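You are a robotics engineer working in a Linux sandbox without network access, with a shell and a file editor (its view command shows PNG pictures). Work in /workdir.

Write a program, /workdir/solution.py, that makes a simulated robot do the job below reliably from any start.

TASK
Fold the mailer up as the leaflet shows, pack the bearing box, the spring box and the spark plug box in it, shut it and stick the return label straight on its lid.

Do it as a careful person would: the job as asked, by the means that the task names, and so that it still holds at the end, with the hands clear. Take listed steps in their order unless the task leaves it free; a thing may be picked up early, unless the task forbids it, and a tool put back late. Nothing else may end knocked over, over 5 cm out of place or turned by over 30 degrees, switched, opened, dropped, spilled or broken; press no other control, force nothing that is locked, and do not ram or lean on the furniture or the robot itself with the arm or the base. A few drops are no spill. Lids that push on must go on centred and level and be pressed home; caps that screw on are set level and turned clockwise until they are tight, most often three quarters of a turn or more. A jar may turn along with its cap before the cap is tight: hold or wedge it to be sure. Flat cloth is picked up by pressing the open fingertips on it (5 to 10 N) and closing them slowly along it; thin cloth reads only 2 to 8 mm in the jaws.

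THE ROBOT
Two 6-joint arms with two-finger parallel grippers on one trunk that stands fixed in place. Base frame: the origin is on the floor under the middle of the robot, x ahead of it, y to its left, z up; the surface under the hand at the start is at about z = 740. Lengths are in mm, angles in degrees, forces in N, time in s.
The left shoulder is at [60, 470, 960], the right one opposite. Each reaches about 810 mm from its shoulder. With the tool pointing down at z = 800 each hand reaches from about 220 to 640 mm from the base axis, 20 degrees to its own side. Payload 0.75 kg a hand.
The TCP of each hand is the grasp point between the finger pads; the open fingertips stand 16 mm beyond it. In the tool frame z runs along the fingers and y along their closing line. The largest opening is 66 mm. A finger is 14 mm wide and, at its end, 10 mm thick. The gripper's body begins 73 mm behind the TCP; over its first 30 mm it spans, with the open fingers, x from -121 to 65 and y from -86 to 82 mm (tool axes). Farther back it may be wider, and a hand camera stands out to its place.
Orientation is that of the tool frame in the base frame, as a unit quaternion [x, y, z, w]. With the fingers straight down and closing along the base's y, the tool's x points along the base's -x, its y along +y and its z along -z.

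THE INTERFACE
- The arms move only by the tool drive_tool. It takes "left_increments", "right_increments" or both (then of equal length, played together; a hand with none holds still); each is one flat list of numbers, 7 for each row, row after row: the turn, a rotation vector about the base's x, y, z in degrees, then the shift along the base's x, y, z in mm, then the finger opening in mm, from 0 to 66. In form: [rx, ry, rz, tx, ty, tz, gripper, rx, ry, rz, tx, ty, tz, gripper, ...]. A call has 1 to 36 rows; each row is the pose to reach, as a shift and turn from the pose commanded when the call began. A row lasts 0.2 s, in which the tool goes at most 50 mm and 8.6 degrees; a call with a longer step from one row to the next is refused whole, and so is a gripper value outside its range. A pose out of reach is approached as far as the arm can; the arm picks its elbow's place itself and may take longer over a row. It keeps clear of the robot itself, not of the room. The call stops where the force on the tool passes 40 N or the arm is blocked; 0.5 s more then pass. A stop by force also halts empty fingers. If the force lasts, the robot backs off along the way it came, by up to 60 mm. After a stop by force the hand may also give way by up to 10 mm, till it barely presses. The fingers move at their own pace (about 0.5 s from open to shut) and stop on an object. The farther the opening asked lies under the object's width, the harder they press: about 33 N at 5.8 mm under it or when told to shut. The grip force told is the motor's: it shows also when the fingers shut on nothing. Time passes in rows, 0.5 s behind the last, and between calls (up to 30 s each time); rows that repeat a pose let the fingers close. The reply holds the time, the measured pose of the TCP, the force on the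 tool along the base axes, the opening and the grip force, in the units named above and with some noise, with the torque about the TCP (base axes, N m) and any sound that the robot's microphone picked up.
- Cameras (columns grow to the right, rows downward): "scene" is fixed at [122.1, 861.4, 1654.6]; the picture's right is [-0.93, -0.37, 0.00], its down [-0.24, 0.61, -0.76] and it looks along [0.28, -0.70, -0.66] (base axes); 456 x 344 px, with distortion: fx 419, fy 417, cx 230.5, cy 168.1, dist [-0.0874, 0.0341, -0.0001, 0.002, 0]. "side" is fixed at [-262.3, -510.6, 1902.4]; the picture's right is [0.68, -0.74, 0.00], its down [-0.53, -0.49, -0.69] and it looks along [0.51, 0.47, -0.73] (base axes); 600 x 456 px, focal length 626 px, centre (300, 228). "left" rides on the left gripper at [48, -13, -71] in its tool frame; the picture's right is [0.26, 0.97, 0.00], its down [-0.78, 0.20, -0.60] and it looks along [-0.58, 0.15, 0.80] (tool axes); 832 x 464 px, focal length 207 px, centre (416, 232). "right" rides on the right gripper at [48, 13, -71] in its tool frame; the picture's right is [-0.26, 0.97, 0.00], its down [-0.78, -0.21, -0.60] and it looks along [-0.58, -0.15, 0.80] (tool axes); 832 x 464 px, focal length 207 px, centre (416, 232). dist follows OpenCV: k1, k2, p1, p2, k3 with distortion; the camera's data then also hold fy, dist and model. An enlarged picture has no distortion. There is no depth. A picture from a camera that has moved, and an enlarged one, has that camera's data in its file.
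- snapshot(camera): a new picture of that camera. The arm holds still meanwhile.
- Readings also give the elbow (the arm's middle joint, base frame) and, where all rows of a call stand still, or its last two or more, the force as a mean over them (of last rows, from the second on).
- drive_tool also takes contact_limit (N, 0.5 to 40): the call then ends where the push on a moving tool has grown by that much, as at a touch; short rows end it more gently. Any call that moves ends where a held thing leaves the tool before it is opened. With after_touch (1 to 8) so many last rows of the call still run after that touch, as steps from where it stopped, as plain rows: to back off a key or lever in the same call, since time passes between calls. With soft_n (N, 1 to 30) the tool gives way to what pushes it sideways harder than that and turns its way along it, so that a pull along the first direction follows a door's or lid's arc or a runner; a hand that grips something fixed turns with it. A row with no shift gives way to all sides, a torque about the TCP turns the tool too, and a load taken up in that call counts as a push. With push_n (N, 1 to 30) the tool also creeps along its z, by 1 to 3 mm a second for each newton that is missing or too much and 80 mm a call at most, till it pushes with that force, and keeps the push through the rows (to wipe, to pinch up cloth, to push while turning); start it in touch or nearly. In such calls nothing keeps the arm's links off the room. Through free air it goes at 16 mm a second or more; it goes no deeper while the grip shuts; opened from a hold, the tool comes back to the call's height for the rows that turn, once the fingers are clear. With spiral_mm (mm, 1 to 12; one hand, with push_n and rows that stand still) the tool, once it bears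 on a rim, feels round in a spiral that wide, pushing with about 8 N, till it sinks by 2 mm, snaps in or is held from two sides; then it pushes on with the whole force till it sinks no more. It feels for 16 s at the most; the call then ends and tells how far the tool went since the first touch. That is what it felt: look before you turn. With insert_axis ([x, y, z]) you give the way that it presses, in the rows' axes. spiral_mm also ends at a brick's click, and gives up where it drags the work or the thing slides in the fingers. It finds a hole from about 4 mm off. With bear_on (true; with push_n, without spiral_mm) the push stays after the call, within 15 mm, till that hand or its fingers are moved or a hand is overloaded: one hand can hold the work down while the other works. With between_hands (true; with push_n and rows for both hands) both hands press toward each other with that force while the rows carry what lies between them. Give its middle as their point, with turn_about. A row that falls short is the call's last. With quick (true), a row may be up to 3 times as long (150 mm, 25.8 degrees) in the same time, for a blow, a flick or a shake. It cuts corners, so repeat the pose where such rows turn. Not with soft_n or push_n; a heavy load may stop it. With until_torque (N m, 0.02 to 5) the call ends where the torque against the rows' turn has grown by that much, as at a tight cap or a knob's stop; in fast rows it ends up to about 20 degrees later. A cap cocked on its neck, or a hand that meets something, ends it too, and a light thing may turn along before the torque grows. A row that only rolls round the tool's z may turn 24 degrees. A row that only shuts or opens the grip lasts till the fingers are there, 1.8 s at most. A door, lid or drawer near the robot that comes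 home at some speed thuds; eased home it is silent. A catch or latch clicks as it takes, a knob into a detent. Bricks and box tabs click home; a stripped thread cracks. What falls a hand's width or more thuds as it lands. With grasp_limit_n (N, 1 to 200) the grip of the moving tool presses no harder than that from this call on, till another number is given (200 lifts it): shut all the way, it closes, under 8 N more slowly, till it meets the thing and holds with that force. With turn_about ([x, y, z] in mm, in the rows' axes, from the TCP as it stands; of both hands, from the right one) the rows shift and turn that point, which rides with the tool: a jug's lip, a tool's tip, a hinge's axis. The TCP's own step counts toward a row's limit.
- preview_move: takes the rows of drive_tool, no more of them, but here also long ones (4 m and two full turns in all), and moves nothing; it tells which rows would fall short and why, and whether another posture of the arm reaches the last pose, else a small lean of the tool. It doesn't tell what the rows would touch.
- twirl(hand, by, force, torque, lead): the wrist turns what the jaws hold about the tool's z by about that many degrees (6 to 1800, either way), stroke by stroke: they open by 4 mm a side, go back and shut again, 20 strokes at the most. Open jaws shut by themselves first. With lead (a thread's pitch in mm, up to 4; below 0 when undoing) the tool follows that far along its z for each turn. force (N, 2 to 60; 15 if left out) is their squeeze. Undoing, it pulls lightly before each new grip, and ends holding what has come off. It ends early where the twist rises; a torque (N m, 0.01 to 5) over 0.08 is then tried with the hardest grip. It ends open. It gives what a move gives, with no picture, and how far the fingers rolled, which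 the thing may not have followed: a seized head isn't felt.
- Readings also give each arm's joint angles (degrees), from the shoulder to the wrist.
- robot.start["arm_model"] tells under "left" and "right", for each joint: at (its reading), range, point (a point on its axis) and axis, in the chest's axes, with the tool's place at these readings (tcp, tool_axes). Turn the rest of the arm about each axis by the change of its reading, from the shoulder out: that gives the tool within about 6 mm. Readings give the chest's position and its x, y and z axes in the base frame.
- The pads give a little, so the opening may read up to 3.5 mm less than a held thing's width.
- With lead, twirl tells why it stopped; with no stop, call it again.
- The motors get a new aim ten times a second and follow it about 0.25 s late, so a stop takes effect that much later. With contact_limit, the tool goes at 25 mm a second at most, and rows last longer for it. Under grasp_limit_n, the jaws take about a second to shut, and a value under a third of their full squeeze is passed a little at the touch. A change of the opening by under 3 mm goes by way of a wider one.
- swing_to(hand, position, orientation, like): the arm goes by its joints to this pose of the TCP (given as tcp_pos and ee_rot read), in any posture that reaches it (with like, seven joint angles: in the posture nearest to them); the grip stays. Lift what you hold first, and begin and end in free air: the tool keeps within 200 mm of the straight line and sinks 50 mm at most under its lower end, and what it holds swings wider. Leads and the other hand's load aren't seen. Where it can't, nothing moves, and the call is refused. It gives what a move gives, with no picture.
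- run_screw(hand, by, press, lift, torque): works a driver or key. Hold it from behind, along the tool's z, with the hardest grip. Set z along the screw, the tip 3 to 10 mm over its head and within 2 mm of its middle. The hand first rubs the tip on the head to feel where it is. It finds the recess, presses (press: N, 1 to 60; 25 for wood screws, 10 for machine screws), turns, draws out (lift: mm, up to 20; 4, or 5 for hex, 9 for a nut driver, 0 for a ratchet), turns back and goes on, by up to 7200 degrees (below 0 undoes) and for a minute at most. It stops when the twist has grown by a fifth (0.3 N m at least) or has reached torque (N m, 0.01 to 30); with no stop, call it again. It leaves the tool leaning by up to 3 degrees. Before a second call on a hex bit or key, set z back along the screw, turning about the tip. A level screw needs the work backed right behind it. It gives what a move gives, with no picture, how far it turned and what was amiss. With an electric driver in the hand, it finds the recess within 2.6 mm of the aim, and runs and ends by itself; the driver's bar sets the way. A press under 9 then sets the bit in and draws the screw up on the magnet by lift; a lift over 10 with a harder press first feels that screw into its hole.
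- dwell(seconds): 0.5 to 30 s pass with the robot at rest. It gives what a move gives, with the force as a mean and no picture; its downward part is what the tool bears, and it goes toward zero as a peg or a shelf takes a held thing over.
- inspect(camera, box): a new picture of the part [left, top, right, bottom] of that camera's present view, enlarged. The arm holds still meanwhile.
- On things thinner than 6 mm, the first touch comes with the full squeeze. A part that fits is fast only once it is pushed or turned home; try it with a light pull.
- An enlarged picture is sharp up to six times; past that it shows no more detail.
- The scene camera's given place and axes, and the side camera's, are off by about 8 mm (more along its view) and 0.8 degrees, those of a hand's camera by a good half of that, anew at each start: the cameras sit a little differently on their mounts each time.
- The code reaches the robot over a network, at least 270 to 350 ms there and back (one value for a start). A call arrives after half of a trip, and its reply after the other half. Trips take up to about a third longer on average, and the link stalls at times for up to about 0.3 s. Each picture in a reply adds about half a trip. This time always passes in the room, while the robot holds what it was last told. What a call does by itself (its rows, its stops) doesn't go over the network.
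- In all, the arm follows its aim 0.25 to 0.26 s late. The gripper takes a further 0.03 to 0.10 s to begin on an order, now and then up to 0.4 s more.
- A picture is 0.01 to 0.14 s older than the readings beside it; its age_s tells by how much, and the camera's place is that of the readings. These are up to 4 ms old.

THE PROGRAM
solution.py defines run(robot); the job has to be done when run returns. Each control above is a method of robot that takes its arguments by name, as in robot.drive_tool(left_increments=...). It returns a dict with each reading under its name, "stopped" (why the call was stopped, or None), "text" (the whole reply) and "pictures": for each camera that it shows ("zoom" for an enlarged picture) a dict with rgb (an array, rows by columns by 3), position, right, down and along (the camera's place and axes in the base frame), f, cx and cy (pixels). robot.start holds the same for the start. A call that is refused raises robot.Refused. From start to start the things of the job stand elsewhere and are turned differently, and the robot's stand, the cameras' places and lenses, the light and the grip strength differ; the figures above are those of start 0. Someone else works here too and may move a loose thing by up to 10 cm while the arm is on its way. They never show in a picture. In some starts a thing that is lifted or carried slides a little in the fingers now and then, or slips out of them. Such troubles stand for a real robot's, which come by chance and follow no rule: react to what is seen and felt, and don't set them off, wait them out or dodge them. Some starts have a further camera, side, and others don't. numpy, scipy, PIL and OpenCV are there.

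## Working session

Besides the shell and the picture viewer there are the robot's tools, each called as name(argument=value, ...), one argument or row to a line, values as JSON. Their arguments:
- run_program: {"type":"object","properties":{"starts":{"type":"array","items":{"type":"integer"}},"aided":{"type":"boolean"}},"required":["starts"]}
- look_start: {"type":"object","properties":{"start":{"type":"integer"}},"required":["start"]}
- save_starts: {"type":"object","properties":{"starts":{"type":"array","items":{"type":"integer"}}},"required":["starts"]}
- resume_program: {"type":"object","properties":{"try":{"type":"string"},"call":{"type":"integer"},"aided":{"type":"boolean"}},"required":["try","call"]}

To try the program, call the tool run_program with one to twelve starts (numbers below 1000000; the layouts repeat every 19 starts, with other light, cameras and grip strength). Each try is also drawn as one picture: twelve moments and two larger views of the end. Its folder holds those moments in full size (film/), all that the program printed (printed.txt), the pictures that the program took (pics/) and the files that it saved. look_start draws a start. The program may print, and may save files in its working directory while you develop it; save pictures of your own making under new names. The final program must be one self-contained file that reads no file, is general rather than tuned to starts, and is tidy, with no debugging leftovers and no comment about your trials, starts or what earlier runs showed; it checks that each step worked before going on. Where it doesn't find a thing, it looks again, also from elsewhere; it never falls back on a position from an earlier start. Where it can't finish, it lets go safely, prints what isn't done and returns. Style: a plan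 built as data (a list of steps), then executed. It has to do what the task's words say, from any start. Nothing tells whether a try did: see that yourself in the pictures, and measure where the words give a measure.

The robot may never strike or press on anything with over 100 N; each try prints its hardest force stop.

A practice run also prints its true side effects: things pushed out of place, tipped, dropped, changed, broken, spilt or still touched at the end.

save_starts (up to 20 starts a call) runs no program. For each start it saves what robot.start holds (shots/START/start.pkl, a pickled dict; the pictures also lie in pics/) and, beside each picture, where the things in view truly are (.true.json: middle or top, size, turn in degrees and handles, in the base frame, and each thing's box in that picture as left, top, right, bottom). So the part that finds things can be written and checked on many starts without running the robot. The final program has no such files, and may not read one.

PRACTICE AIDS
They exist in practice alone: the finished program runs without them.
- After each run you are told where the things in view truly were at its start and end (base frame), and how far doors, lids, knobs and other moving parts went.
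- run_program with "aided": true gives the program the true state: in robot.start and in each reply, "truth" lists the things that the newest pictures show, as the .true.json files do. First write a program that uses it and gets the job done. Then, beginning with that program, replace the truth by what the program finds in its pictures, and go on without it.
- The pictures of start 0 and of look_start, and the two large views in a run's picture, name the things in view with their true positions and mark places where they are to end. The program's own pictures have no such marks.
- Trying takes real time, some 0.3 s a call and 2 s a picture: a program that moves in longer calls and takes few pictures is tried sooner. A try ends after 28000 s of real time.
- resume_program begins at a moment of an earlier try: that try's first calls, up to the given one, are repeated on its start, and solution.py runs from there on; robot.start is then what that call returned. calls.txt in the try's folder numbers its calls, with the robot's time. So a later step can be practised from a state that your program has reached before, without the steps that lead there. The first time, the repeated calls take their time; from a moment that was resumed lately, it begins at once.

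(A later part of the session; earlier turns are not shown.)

resume_program(
  try="066_start8",
  call=267,
  aided=true,
)

```text
start 8: the program ran to its end; ended at 1148 s after 114 calls; force stops 0; side effects: return box front is still touched; picture: runs/069_start8/film.png
truly, at the start (base frame, mm): mailer middle [330.0, 39.0, 741.0], turned -86.0 degrees; bearing box middle [405.0, 373.0, 749.0], turned -7.0 degrees; mailer inside top [334.0, 39.0, 743.0], turned -86.0 degrees; spring box middle [446.0, 529.0, 749.0], turned 155.0 degrees; spark plug box middle [294.0, 346.0, 751.0], turned 39.0 degrees; return label middle [451.0, -312.0, 815.0], turned -82.0 degrees; mailer front wall middle [243.0, 32.0, 741.0], turned to -0.0 degrees (shut 90.0, open 0.0); mailer right front ear middle [253.0, -92.0, 741.0], turned to -0.0 degrees (shut 90.0, open 0.0); mailer right outer wall middle [341.0, -96.0, 741.0], turned to -0.0 degrees (shut 90.0, open 0.0); mailer back wall middle [418.0, 46.0, 741.0], turned to -0.0 degrees (shut 90.0, open 0.0); mailer right wall top middle [343.0, -130.0, 741.0], turned to 0.0 degrees (shut 90.0, open 0.0); mailer right back ear middle [426.0, -79.0, 741.0], turned to 0.0 degrees (shut 90.0, open 0.0); mailer left front ear middle [234.0, 157.0, 741.0], turned to -0.0 degrees (shut 90.0, open 0.0); mailer right inner wall middle [346.0, -165.0, 741.0], turned to 0.0 degrees (shut 90.0, open 0.0); mailer left outer wall middle [320.0, 174.0, 741.0], turned to -0.0 degrees (shut 90.0, open 0.0); mailer left back ear middle [407.0, 170.0, 741.0], turned to 0.0 degrees (shut 90.0, open 0.0)
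truly, at the end (base frame, mm): mailer middle [365.0, 28.0, 742.0], turned -92.0 degrees; bearing box middle [405.0, 373.0, 749.0], turned -7.0 degrees; mailer inside top [369.0, 28.0, 743.0], turned -92.0 degrees; spring box middle [446.0, 529.0, 749.0], turned 155.0 degrees; spark plug box middle [317.0, 415.0, 751.0], turned 91.0 degrees; return label middle [451.0, -312.0, 815.0], turned -82.0 degrees; mailer front wall middle [308.0, 30.0, 773.0], turned to 90.1 degrees (shut 90.0, open 0.0); mailer left front ear middle [336.0, 129.0, 772.0], turned to 89.5 degrees (shut 90.0, open 0.0); mailer left wall top middle [368.0, 129.0, 805.0], turned to 85.9 degrees (shut 90.0, open 0.0); mailer left inner wall middle [368.0, 125.0, 774.0], turned to 93.4 degrees (shut 90.0, open 0.0); mailer left outer wall middle [368.0, 132.0, 773.0], turned to 89.6 degrees (shut 90.0, open 0.0); mailer left back ear middle [401.0, 127.0, 773.0], turned to 89.6 degrees (shut 90.0, open 0.0); mailer back wall middle [423.0, 27.0, 773.0], turned to 86.1 degrees (shut 90.0, open 0.0); mailer lid middle [429.0, 26.0, 859.0], turned to 0.1 degrees (shut 90.0, open 0.0); mailer left lid wing middle [432.0, 142.0, 860.0], turned to 0.7 degrees (shut 90.0, open 0.0); mailer right front ear middle [330.0, -71.0, 772.0], turned to 89.5 degrees (shut 90.0, open 0.0)
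truly, parts that move: mailer front wall turns from 90 (shut) to 0 (open) degrees: -0 at the start, -0 to 91.4 on the way, 90.1 at the end; mailer right front ear turns from 90 (shut) to 0 (open) degrees: -0 at the start, -0 to 91.4 on the way, 89.5 at the end; mailer right outer wall turns from 90 (shut) to 0 (open) degrees: -0 at the start, -0 to 90.4 on the way, 89.6 at the end; mailer back wall turns from 90 (shut) to 0 (open) degrees: -0 at the start, -0 to 86.7 on the way, 86.1 at the end; mailer right wall top turns from 90 (shut) to 0 (open) degrees: 0 at the start, -0.2 to 99.7 on the way, 84.9 at the end; mailer right back ear turns from 90 (shut) to 0 (open) degrees: 0 at the start, 0 to 90.4 on the way, 89.5 at the end; mailer left front ear turns from 90 (shut) to 0 (open) degrees: -0 at the start, -0 to 96.4 on the way, 89.5 at the end; mailer right inner wall turns from 90 (shut) to 0 (open) degrees: 0 at the start, 0 to 107.8 on the way, 94.4 at the end
raise the left side
front=86 back=87 lo=49 li=12 lfe=88 lbe=77 rfe=90 rbe=89
roll the left side over and lock it
 li=15.7 lo=49.6 lt=6.8 l[-214.2   -7.3   62.6] g56.0 F[0.1 0.8 3.1]
 li=15.7 lo=54.5 lt=6.8 l[-202.4   -6.5   56.1] g56.0 F[-1.4 -1.3 -0.4]
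 li=22.7 lo=90.6 lt=16.4 l[-130.3  -13.9   69.2] g54.8 F[-10.1  -3.8   0.9]
 li=23.0 lo=90.6 lt=86.2 l[-112.   -13.7   55.2] g56.0 F[-5.2 -1.8  5. ]
 li=40.5 lo=88.6 lt=98.0 l[-111.1  -11.9   47.5] g56.4 F[-2.1 -6.4  8.6]
 li=56.4 lo=88.9 lt=97.9 l[-101.9   -2.9   33.3] g45.7 F[-4.  -4.6  2.8]
 li=63.4 lo=89.1 lt=97.7 l[-93.7  -1.4  22.9] g30.8 F[-4.2 -3.9  2.9]
 li=63.4 lo=89.1 lt=97.7 l[-93.7  -1.4  22.9] g30.8 F[-4.2 -3.9  2.9]
 li=91.3 lo=90.5 lt=76.8 l[-95.6  -2.   28.8] g22.4 F[-6.5 -7.1  5.8]
 li=100.1 lo=90.4 lt=80.2 l[-101.1   -0.6   25.2] g17.4 F[-8.3 -5.   3.6] heard: click, click
 li=99.0 lo=89.6 lt=80.3 l[-98.8  -0.8  23.3] g29.8 F[ 4.7  3.8 -3.4]
 li=93.5 lo=89.6 lt=85.9 l[-117.5   -4.9  117.7] g0.0 F[ 6.3  5.2 -1.9]
front=85 back=86 lo=89 li=90 lfe=90 lbe=90 rfe=90 rbe=89
stand the back wall upright
front=85 back=86 lo=89 li=90 lfe=90 lbe=90 rfe=90 rbe=89
lift the right side flap
front=90 back=86 lo=90 li=90 lfe=90 lbe=90 ri=7 rfe=90 rbe=88
raise the right side
front=90 back=87 lo=90 li=90 lfe=90 lbe=90 ro=50 ri=12 rfe=89 rbe=87
roll the right side over and lock it
 ri=7.1 ro=49.1 r[216.   -5.9  63.9] g55.7 F[-1.1  2.3  2.9]
 ri=7.1 ro=54.2 r[201.9  -5.9  58.6] g55.7 F[ 3.6 -2.1 -2.2]
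 ri=10.4 ro=90.4 rt=25.6 r[128.6 -14.8  69. ] g55.6 F[ 8.8 -2.4  3. ]
 ri=11.2 ro=90.4 rt=94.9 r[111.6 -13.   54.6] g56.1 F[ 7.3 -2.7  5.4]
 ri=27.2 ro=90.4 rt=99.7 r[110.  -11.4  50.7] g57.0 F[ 2.4 -3.8  9.7]
 ri=61.2 ro=89.9 rt=98.4 r[103.9  -3.   33.2] g44.6 F[ 4.1 -2.9  2.4]
 ri=64.1 ro=89.1 rt=97.2 r[93.8 -5.  22.6] g30.7 F[ 2.4 -2.3  2.4]
 ri=64.1 ro=89.1 rt=97.2 r[93.8 -5.  22.6] g30.7 F[ 2.4 -2.3  2.4]
 ri=107.8 ro=90.4 rt=72.3 r[99.4 -3.  28.3] g14.3 F[10.2 -5.1  7.4]
 ri=98.3 ro=90.4 rt=82.0 r[100.5  -2.5  25.1] g17.9 F[12.1 -3.2  4.4] heard: click, click
 ri=97.2 ro=89.6 rt=82.1 r[97.5 -1.7 23.5] g30.7 F[-8.5  3.8 -2.9]
 ri=94.4 ro=89.6 rt=84.9 r[117.2  -5.6 117.7] g0.1 F[-7.1  3.8 -1.5]
front=89 back=87 lo=90 li=90 lfe=90 lbe=90 ro=89 ri=91 rfe=89 rbe=89
```

```bash
cd /workdir; ls; ls s w runs | head -200; wc -l s/*.py
```

```text
old
pics
runs
s
shots
solution.py
start0
w
runs:
002_start0
003_start0
004_start0
005_start0
006_start0
006_start13
007_start13
008_start0
009_start0
010_start0
011_start0
012_start0
013_start0
014_start0
015_start0
016_start0
017_start0
018_start0
019_start0
020_start0
021_start0
022_start0
023_start0
024_start0
025_start0
026_start0
027_start0
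028_start0
029_start0
030_start0
031_start0
032_start0
033_start0
034_start0
035_start0
036_start0
037_start0
038_start0
039_start0
040_start0
041_start0
042_start0
043_start0
044_start0
045_start0
046_start0
047_start0
048_start0
049_start0
050_start0
051_start0
052_start0
053_start0
054_start0
055_start0
056_start0
057_start0
058_start0
059_start0
060_start0
061_start0
062_start0
062_start10
062_start11
062_start13
062_start14
062_start16
062_start2
062_start5
063_start0
063_start1
063_start2
063_start5
064_start0
064_start11
064_start15
064_start3
064_start6
064_start8
065_start8
066_start11
066_start2
066_start3
066_start6
066_start8
067_start8
068_start2
069_start8

s:
a_geo.py
b_bot.py
c_see.py
c_watch.py
d_fold.py
e_pack.py
f_label.py
g_job.py
x_dev.py
x_dry.py

w:
a.png
b.png
cal.pkl
cal.py
dry.py
e1.py
ed.py
env.sh
exp.py
f.txt
geo.py
kin.py
last.sh
lay.py
lib0.py
lib1.py
mk.py
mont.py
o1.txt
o2.txt
p.sh
see.py
steps_walls.py
t.py
t2.py
t3.py
t4.py
t5.py
t6.py
t7.py
t8.py
tr.py
vv.py
  326 s/a_geo.py
  192 s/b_bot.py
  338 s/c_see.py
  125 s/c_watch.py
  351 s/d_fold.py
  189 s/e_pack.py
   57 s/f_label.py
  111 s/g_job.py
  104 s/x_dev.py
  101 s/x_dry.py
 1894 total
```

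```bash
cd /workdir; cat s/a_geo.py s/b_bot.py
```

```text
import copy
import functools
import itertools
import re

import cv2
import numpy as np
from scipy.optimize import least_squares
from scipy.spatial import ConvexHull
from scipy.spatial.distance import cdist
from scipy.spatial.transform import Rotation

HANDS = ('left', 'right')
TABLE = 740.0
X, Y, Z = np.eye(3)


class Failed(Exception):
    """A step did not come off."""


# ---------------------------------------------------------------- geometry

def vec(*a):
    return np.array(a, float).ravel()


def unit(v):
    v = np.asarray(v, float)
    return v / np.linalg.norm(v)


def sind(a):
    return np.sin(np.radians(a))


def cosd(a):
    return np.cos(np.radians(a))


def wrap(a, period=360):
    return (a + period / 2) % period - period / 2


def turn(rotvec):
    """Matrix of a rotation vector in degrees."""
    return cv2.Rodrigues(np.radians(np.asarray(rotvec, float)))[0]


def rotvec(R):
    return np.degrees(Rotation.from_matrix(R).as_rotvec())


def aim(body, camera):
    """Tool axes, from the way from fingertips to wrist and the side that the camera is on."""
    z = -unit(body)
    x = unit(vec(camera) - z * (z @ vec(camera)))
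    return np.column_stack([x, np.cross(z, x), z])


def lean(x, y):
    """The direction that leans from the vertical by these angles toward x and y."""
    return unit([np.tan(np.radians(x)), np.tan(np.radians(y)), 1])


def polar(azimuth, elevation=0):
    return vec(cosd(elevation) * cosd(azimuth), cosd(elevation) * sind(azimuth), sind(elevation))


def slant(azimuth, elevation, roll, side=1):
    """Tool axes with the wrist that way from the fingertips and the camera below, or their mirror image."""
    return aim(polar(azimuth, elevation) * (side, 1, 1), -Z) @ turn(Z * roll * side)


class Frame:
    """A place and heading on the table."""

    def __init__(self, x=0, y=0, yaw=0, z=TABLE):
        self.origin, self.yaw, self.R = vec(x, y, z), yaw, turn(Z * yaw)

    def out(self, p):
        return self.origin + np.asarray(p, float) @ self.R.T

    def into(self, p):
        return (np.asarray(p, float) - self.origin) @ self.R

    def moved(self, x=0, y=0, yaw=0, z=0):
        """The frame that lies at this place and heading in this one."""
        x, y, z = self.out((x, y, z))
        return Frame(x, y, self.yaw + yaw, z)


WORLD = Frame(z=0)


# ---------------------------------------------------------------- the arms

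TIP, FINGER, FLANK = 16.0, 9.0, 0.27
SHOULDER = {'left': vec(60, 470, 960), 'right': vec(60, -470, 960)}
SENSE = {'left': vec(-1, 1, 1, -1, 1, -1), 'right': np.ones(6)}
UPPER_ARM, FOREARM, HAND = vec(59.55, 0, 300), 300.0, 199.8
Q_MIN = np.radians([-175, -104, 2, -175, -105, -175])
Q_MAX = np.radians([175, 70, 178, 175, 126, 175])
STIFFNESS = vec(180, 260, 500, 70, 280, 10)


def about_y(a):
    c, s = np.cos(a), np.sin(a)
    return np.array([[c, 0, s], [0, 1, 0], [-s, 0, c]])


def about_z(a):
    c, s = np.cos(a), np.sin(a)
    return np.array([[c, -s, 0], [s, c, 0], [0, 0, 1]])


def chain(hand, q):
    """TCP, tool axes, and a point and the direction of each joint's axis."""
    R0 = about_z(q[0])
    R1 = R0 @ about_y(q[1])
    R2 = R1 @ about_y(q[2])
    R3 = R2 @ about_z(q[3])
    R4 = R3 @ about_y(q[4])
    R = R4 @ about_z(q[5])
    shoulder = SHOULDER[hand]
    elbow = shoulder + R1 @ UPPER_ARM
    wrist = elbow + R2[:, 2] * FOREARM
    points = np.array([shoulder, shoulder, elbow, wrist, wrist, wrist])
    axes = np.array([Z, R0[:, 1], R0[:, 1], R2[:, 2], R3[:, 1], R4[:, 2]])
    return wrist + R[:, 2] * HAND, R, points, axes


def forward(hand, q):
    return chain(hand, q)[:2]


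def postures(hand, p, R):
    """The joint angles for a TCP pose with the wrist either way, the more natural first; none out of reach."""
    w = p - R[:, 2] * HAND - SHOULDER[hand]
    upper, crook = np.linalg.norm(UPPER_ARM), np.arctan2(UPPER_ARM[0], UPPER_ARM[2])
    c = (w @ w - upper ** 2 - FOREARM ** 2) / (2 * upper * FOREARM)
    if abs(c) > 1:
        return []
    waist, bend = np.arctan2(w[1], w[0]), np.arccos(c)
    shoulder = (np.arctan2(np.hypot(w[0], w[1]), w[2]) - crook
                - np.arctan2(FOREARM * np.sin(bend), upper + FOREARM * c))
    W = (about_z(waist) @ about_y(shoulder + bend + crook)).T @ R
    options = [vec(waist, shoulder, bend + crook, np.arctan2(s * W[1, 2], s * W[0, 2]),
                   s * np.arccos(np.clip(W[2, 2], -1, 1)), np.arctan2(s * W[2, 1], -s * W[2, 0]))
               for s in (1, -1)]
    return sorted(options, key=lambda q: abs(q[3]) + 0.3 * abs(q[5]) + 9 * (leeway(q) < 5))


def inverse(hand, p, R, near=None):
    """Joint angles for a TCP pose, or None out of reach."""
    return min(postures(hand, p, R), key=lambda q: 0 if near is None else abs(q - near).sum(), default=None)


def leeway(q):
    """Degrees to the nearest joint limit or to the stretched elbow."""
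    if q is None:
        return -1.0
    return np.degrees(min((q - Q_MIN).min(), (Q_MAX - q).min(), q[2] - np.radians(20)))


def droop(hand, q):
    """How far the joints sag under the arm's weight, and how far they trail for friction."""
    _, R, points, axes = chain(hand, q)
    shoulder, elbow, wrist = points[[0, 2, 3]]
    torque = np.zeros(6)
    for mass, centre, joint in ((0.79, shoulder + (elbow - shoulder) * 0.85, 1),
                                (0.32, elbow + (wrist - elbow) * 0.35, 2),
                                (0.41, elbow + (wrist - elbow) * 0.85, 3),
                                (0.115, wrist + R[:, 2] * 47, 4),
                                (0.65, wrist + R[:, 2] * 95 - R[:, 0] * 12, 5)):
        arm = centre - points[:joint + 1]
        torque[:joint + 1] += (axes[:joint + 1, 1] * arm[:, 0] - axes[:joint + 1, 0] * arm[:, 1]) * mass * 0.00981
    sag = torque * vec(0, 0.18, 0.125, 1, 0.6, 2.8)
    play = vec(0.17, 0.43, 0.3, 0.25, 0.33, 0.2) + abs(torque) * vec(0, 0.095, 0.04, 0, 0, 0)
    return np.radians(sag), np.radians(play)


def give(hand, q, force):
    """How far beyond their place the joints are aimed for the fingertips to push with this force."""
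    p, R, points, axes = chain(hand, q)
    return np.cross(axes, (p + R[:, 2] * TIP - points) / 1000) @ force / STIFFNESS


def block(x, y, z):
    return np.array(list(itertools.product(x, y, z)), float)


def gripper_parts(opening):
    """The corners of the gripper's convex parts, in tool axes from between the fingertips."""
    parts = []
    for s in (1, -1):
        parts.append(np.vstack([block((-w, w), (s * (opening / 2 + a), s * (opening / 2 + b)), [-d])
                                for d, w, a, b in ((0, 6.5, 0, 9), (30, 16, 0, 17), (66, 28, 4, 28), (89, 28, 4, 28))]))
    return parts + [block((-25, 25), (-86, 86), (-120, -89)), block((25, 68), (-28, 28), (-115, -82)),
                    block((-121, -25), (-25, 25), (-155, -102)), block((-35, 35), (-42, 42), (-240, -120))]


GRIPPER = np.vstack(gripper_parts(30))


def faces(corners):
    return np.unique(ConvexHull(corners).equations.round(5), axis=0)


def distance(points, bodies):
    """How near the points come to these convex bodies, at the least."""
    return min((points @ planes[:, :3].T + planes[:, 3]).max(1).min() for planes in map(faces, bodies))


def filled(parts):
    """Points all over these convex parts."""
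    return np.vstack([np.linspace(a, b, int(np.linalg.norm(b - a) / 15) + 2)
                      for part in parts for a, b in itertools.combinations(part, 2)])


@functools.cache
def gripper_points(opening):
    return filled(gripper_parts(opening))


def gripper_at(hand, q):
    p, R = forward(hand, q)
    return p + (GRIPPER + Z * TIP) @ R.T


def lowest(hand, q):
    corners = gripper_at(hand, q)
    return corners[corners[:, 2].argmin()]


def raised(hand, q, floor):
    """These joint angles, with the shoulder lifted till the gripper is no lower than the floor."""
    for _ in range(3):
        p = lowest(hand, q)
        q = q - np.eye(6)[1] * max(floor - p[2], 0) / max((p - SHOULDER[hand]) @ about_z(q[0])[:, 0], 250)
    return q


# ---------------------------------------------------------------- the mailer

def mirrored(half):
    return list(half) + [(-x, y) for x, y in half[::-1]]


def make_panels():
    """name: (parent, point on the hinge, the way it points when flat, outline), in the flat blank."""
    notch = [(0.01, -109), (5, -110.3), (9, -114), (10.5, -119.5)]
    panels = {
        'base': (None, (0, 0), (0, 1), mirrored([(103.3, -56.5), (103.3, 56.5)])),
        'front': ('base', (0, -56.5), (0, -1), mirrored(notch + [(100, -119.5), (100, -56.5)])),
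        'back': ('base', (0, 56.5), (0, 1), mirrored([(100, 56.5), (100, 119.5)])),
        'lid': ('back', (0, 119.5), (0, 1), mirrored([(92, 119.5), (92, 229.5)])),
        'tuck': ('lid', (0, 229.5), (0, 1),
                 mirrored([(87, 229.5), (87, 265), (84, 275), (77, 282.5), (66.5, 285.5)])),
    }
    ear = [(100, 60), (148.5, 60), (151.5, 63), (151.5, 101.5), (127, 115), (100, 117.5)]
    edge = [(173.1, -53.5), (233, -50.5), (233, -40), (236, -38), (236, -20), (233, -18)]
    side = {
        'outer': ('base', 103.3, [(103.3, -57.5), (166.2, -57.5), (166.2, 57.5), (103.3, 57.5)]),
        'top': ('outer', 166.2, [(166.2, -53.5), (173.1, -53.5), (173.1, 53.5), (166.2, 53.5)]),
        'inner': ('top', 173.1, edge + [(x, -y) for x, y in edge[::-1]]),
        'front ear': ('front', 100, [(x, -y) for x, y in ear[::-1]]),
        'back ear': ('back', 100, ear),
        'wing': ('lid', 92, [(92, 122.5), (100, 122.5), (110, 127), (122, 136), (135, 152), (145, 168),
                             (145, 203), (92, 222)]),
    }
    for hand, s in SIDE.items():
        for name, (parent, x, outline) in side.items():
            panels[f'{hand} {name}'] = (f'{hand} {parent}' if parent in side else parent, (s * x, 0), (s, 0),
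                                        [(s * a, b) for a, b in outline[::s]])
    return {name: (parent, vec(*at, CARD / 2), vec(*way, 0), np.array([(*p, CARD / 2) for p in outline]))
            for name, (parent, at, way, outline) in panels.items()}


CARD = 3.0
SIDE = {'left': -1, 'right': 1}
OTHER = {'left': 'right', 'right': 'left'}
PANELS = make_panels()


HINGES = [name for name in PANELS if name != 'base' and not name.endswith('top')]


def bend_of(name, angles):
    """The narrow top of a side wall counts as bent like the inner wall, unless it has an angle of its own."""
    return angles.get(name, angles.get(name.replace('top', 'inner'), 0))


def fold_up(angles):
    """For each panel the rotation and shift from the flat blank, in the mailer's frame."""
    placed = {'base': (np.eye(3), np.zeros(3))}
    for name, (parent, at, way, _) in PANELS.items():
        if parent:
            R0, t0 = placed[parent]
            R = turn(vec(way[1], -way[0], 0) * bend_of(name, angles))
            placed[name] = R0 @ R, t0 + R0 @ (at - R @ at)
    return placed


def pave(outline, step):
    """Points along a flat outline and over its inside."""
    rim = [a + (b - a) * t for a, b in zip(outline, np.roll(outline, -1, 0))
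           for t in np.linspace(0, 1, int(np.linalg.norm(b - a) / step) + 1, endpoint=False)]
    low, high, flat = outline.min(0), outline.max(0), outline[:, :2].astype(np.float32)
    return np.array(rim + [(x, y, low[2]) for x in np.arange(low[0], high[0], step) for y in np.arange(low[1], high[1], step)
                           if cv2.pointPolygonTest(flat, (float(x), float(y)), False) > 0])


FACES = {name: pave(outline, 2) - Z * CARD / 2 for name, (*_, outline) in PANELS.items()}
SHUT_FINGERS = faces(np.vstack(gripper_parts(0)[:2]))


def stand_off(p, R, points, way):
    """How far along `way` the shut fingers at p must move to just touch these points."""
    depth = (points - p) @ R @ SHUT_FINGERS[:, :3].T + SHUT_FINGERS[:, 3]
    rate = SHUT_FINGERS[:, :3] @ (way @ R)
    rate = np.where(abs(rate) < 1e-6, 1e-6, rate)
    enter = np.where(rate > 0, depth / rate, -np.inf).max(1)
    leave = np.where(rate < 0, depth / rate, np.inf).min(1)
    return leave[leave > enter].max()


# ---------------------------------------------------------------- moving

class Key:
    """A pose to pass through, in the frame of the move.

    p: where the point `at` (tool axes, from between the fingertips) goes; R: tool axes; grip: the opening;
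    push: the force that the fingertips exert; rows: how long it takes; swing: go there by the joints.
    """

    def __init__(self, p=None, R=None, grip=None, push=(0, 0, 0), rows=None, at=(0, 0, 0), swing=False):
        self.p, self.R, self.grip, self.push = p, R, grip, vec(push)
        self.rows, self.at, self.swing = rows, vec(at), swing


class Arm:
    """What is known of one arm: the errors of its readings, and what it was last told."""

    def __init__(self, hand):
        self.hand, self.offset, self.trail = hand, np.zeros(6), np.zeros(6)
        self.command = self.q = self.push = self.grip = self.adrift = None

    def read(self, reply):
        """The joint angles as the motors read them."""
        h = self.hand
        near = np.radians(np.delete(reply[h + '_joint angles'], 2)) * SENSE[h]
        q = inverse(h, vec(reply[h + '_tcp_pos']), Rotation.from_quat(reply[h + '_ee_rot']).as_matrix(), near)
        return near if q is None else q

    def tips(self, q=None):
        """The point between the fingertips and the tool axes; by default where they were last sent."""
        p, R = forward(self.hand, self.q if q is None else q)
        return p + R[:, 2] * TIP, R

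    def ease(self, frame, keys, q):
        """The least leeway of the joints on the way from q through these keys."""
        try:
            return min(leeway(q), *(leeway(row[0]) for row in self.route(frame, [Key(), *keys], q)))
        except Failed:
            return -1

    def route(self, frame, keys, q=None, count=None):
        """Joint angles, push and opening for each row through these keys, or through the first few of them."""
        h, q, push, grip, rows = self.hand, self.q if q is None else q, self.push, self.grip, []
        for i, key in enumerate(keys[:count]):
            p0, R0 = self.tips(q)
            R1 = R0 if key.R is None else frame.R @ key.R
            p1 = p0 if key.p is None else frame.out(key.p) - R1 @ key.at
            push1, grip1, q0 = frame.R @ key.push, grip if key.grip is None else key.grip, q
            if key.swing:
                q1 = max(postures(h, p1 - R1[:, 2] * TIP, R1), default=None,
                         key=lambda q: min(self.ease(frame, keys[i + 1:], q), 12))
                if leeway(q1) < 0:
                    raise Failed(f'the {h} hand cannot reach {np.round(p1)}')
                n = key.rows or int(np.degrees(abs(q1 - q0) * vec(0.25, 0.25, 0.2, 0.14, 0.16, 0.13)).max() * 1.3) + 2
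            else:
                spin = rotvec(R1 @ R0.T)
                n = key.rows or int(max(np.linalg.norm(p1 - p0) / 25, np.linalg.norm(spin) / 5)) + 1
            for t in np.arange(1, n + 1) / n:
                if key.swing:
                    q = raised(h, q0 + (q1 - q0) * t, lowest(h, q0)[2] * (1 - t) + lowest(h, q1)[2] * t)
                else:
                    R = turn(spin * t) @ R0
                    near, q = q, inverse(h, p0 + (p1 - p0) * t - R[:, 2] * TIP, R, q)
                    if leeway(q) < 0 or abs(q - near).max() > 1:
                        raise Failed(f'the {h} hand cannot go straight to {np.round(p1)}')
                rows.append((q, push + (push1 - push) * t, grip + (grip1 - grip) * t if key.rows else grip1))
            push, grip = push1, grip1
        return rows

    def advance(self, q, push, grip):
        """The pose and opening to command so that the soft joints come to rest at q."""
        h = self.hand
        load = give(h, q, push)
        self.trail = np.clip(self.trail + np.degrees(q + load - self.q - give(h, q, self.push)) / 0.08, -1, 1)
        self.q, self.push, self.grip = q, push, grip
        sag, play = droop(h, q)
        return (*forward(h, q - self.offset - sag + play * self.trail + load), grip)


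class Motion:
    """Both arms, driven in true coordinates."""

    def __init__(self, robot):
        self.robot, self.reply, self.heard = robot, robot.start, ''
        self.arms = {h: Arm(h) for h in HANDS}

    def anchor(self, hand):
        """Make the command known by aiming the arm at where it stands."""
        arm = self.arms[hand]
        q = arm.read(self.reply)
        p, R = arm.command = forward(hand, q - droop(hand, q)[0])
        try:
            self.reply = self.robot.swing_to(hand=hand, position=list(p), orientation=list(Rotation.from_matrix(R).as_quat()),
                                             like=self.reply[hand + '_joint angles'])
            arm.adrift = False
        except self.robot.Refused:
            arm.adrift = True
        return q

    def settle(self, hand):
        """Start afresh from where the arm stands."""
        arm = self.arms[hand]
        arm.q, arm.push, arm.trail = self.anchor(hand) + arm.offset, np.zeros(3), np.zeros(6)
        if arm.grip is None:
            arm.grip = float(np.clip(self.reply[hand + '_opening'], 0, 66))

    def verify(self, hand):
        """In free air: start afresh if the arm is not where it was sent."""
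        arm = self.arms[hand]
        q = arm.read(self.reply) + arm.offset
        if arm.adrift or np.linalg.norm(arm.tips(q)[0] - arm.tips()[0]) > 6 or abs(q - arm.q).max() > 0.3:
            self.settle(hand)

    def measured(self, hand):
        arm = self.arms[hand]
        return arm.tips(arm.read(self.reply) + arm.offset)

    def bodies(self, hand):
        """The convex parts of the gripper and the arm, where the readings put them."""
        p, R, joints, _ = chain(hand, self.arms[hand].read(self.reply))
        cube = block(*[(-42, 42)] * 3)
        return ([p + (part + Z * TIP) @ R.T for part in gripper_parts(self.opening(hand))]
                + [np.vstack([joints[i] + cube, joints[i + 1] + cube]) for i in (1, 2)])

    def opening(self, hand):
        return self.reply[hand + '_opening']

    def can(self, hand, frame, keys):
        try:
            return bool(self.arms[hand].route(frame, keys))
        except Failed:
            return False

    def go(self, frame, keys, carrying=False):
        """Play the keys of one hand or both together. After an opening swing, make sure of where the arm has got to."""
        routes, self.heard = {h: self.arms[h].route(frame, k) for h, k in keys.items()}, ''
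        swings = {h: self.arms[h].route(frame, k, count=1) for h, k in keys.items() if k[0].swing}
        if swings:
            self.play(swings, carrying)
            for h in swings:
                self.verify(h)
            routes = {h: self.arms[h].route(frame, k[k[0].swing:]) for h, k in keys.items() if k[k[0].swing:]}
        if routes:
            self.play(routes, carrying)

    def play(self, routes, carrying):
        """Unless carrying, what leaves the jaws is no reason to stop."""
        rows = [{h: self.arms[h].advance(*r[min(i, len(r) - 1)]) for h, r in routes.items()}
                for i in range(max(map(len, routes.values())))]
        while rows:
            rows = self.paced(rows)
            count = -(-len(rows) // -(-len(rows) // 36))
            why = self.send(rows[:count])
            if why and not carrying and 'left the tool' in why:
                count = int(re.search(r'row (\d+)', why)[1]) - 1
                idle = {h: (*arm.command, arm.grip) for h, arm in self.arms.items()}
                rows = [{**idle, **row} for row in rows]
                for h in HANDS:
                    self.anchor(h)
            elif why:
                for h in HANDS:
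                    self.settle(h)
                raise Failed(why)
            rows = rows[count:]

    def paced(self, rows):
        """The rows, with more put in wherever a step would be too long."""
        last, paced = {h: self.arms[h].command for h in rows[0]}, []
        for row in rows:
            steps = {h: (p - last[h][0], rotvec(R @ last[h][1].T)) for h, (p, R, _) in row.items()}
            n = int(max(max(np.linalg.norm(d) / 49, np.linalg.norm(r) / 8.5) for d, r in steps.values())) + 1
            paced += [{h: (last[h][0] + d * t, turn(r * t) @ last[h][1], row[h][2]) for h, (d, r) in steps.items()}
                      for t in np.arange(1, n + 1) / n]
            last = row
        return paced

    def send(self, rows):
        """One call; tells why it ended early, if it did."""
        increments = {}
        for h in rows[0]:
            p0, R0 = self.arms[h].command
            increments[h + '_increments'] = [float(v) for p, R, grip in (row[h] for row in rows)
                                             for v in (*rotvec(R @ R0.T), *(p - p0), grip)]
            self.arms[h].command = rows[-1][h][:2]
        self.reply = self.robot.drive_tool(**increments)
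        lines = self.reply['text'].splitlines()
        self.heard += ''.join(line for line in lines if line.startswith('heard'))
        return self.reply['stopped'] or next((line for line in lines if 'out of reach' in line), None)

    def wait(self, seconds):
        self.reply = self.robot.dwell(seconds=seconds)
```

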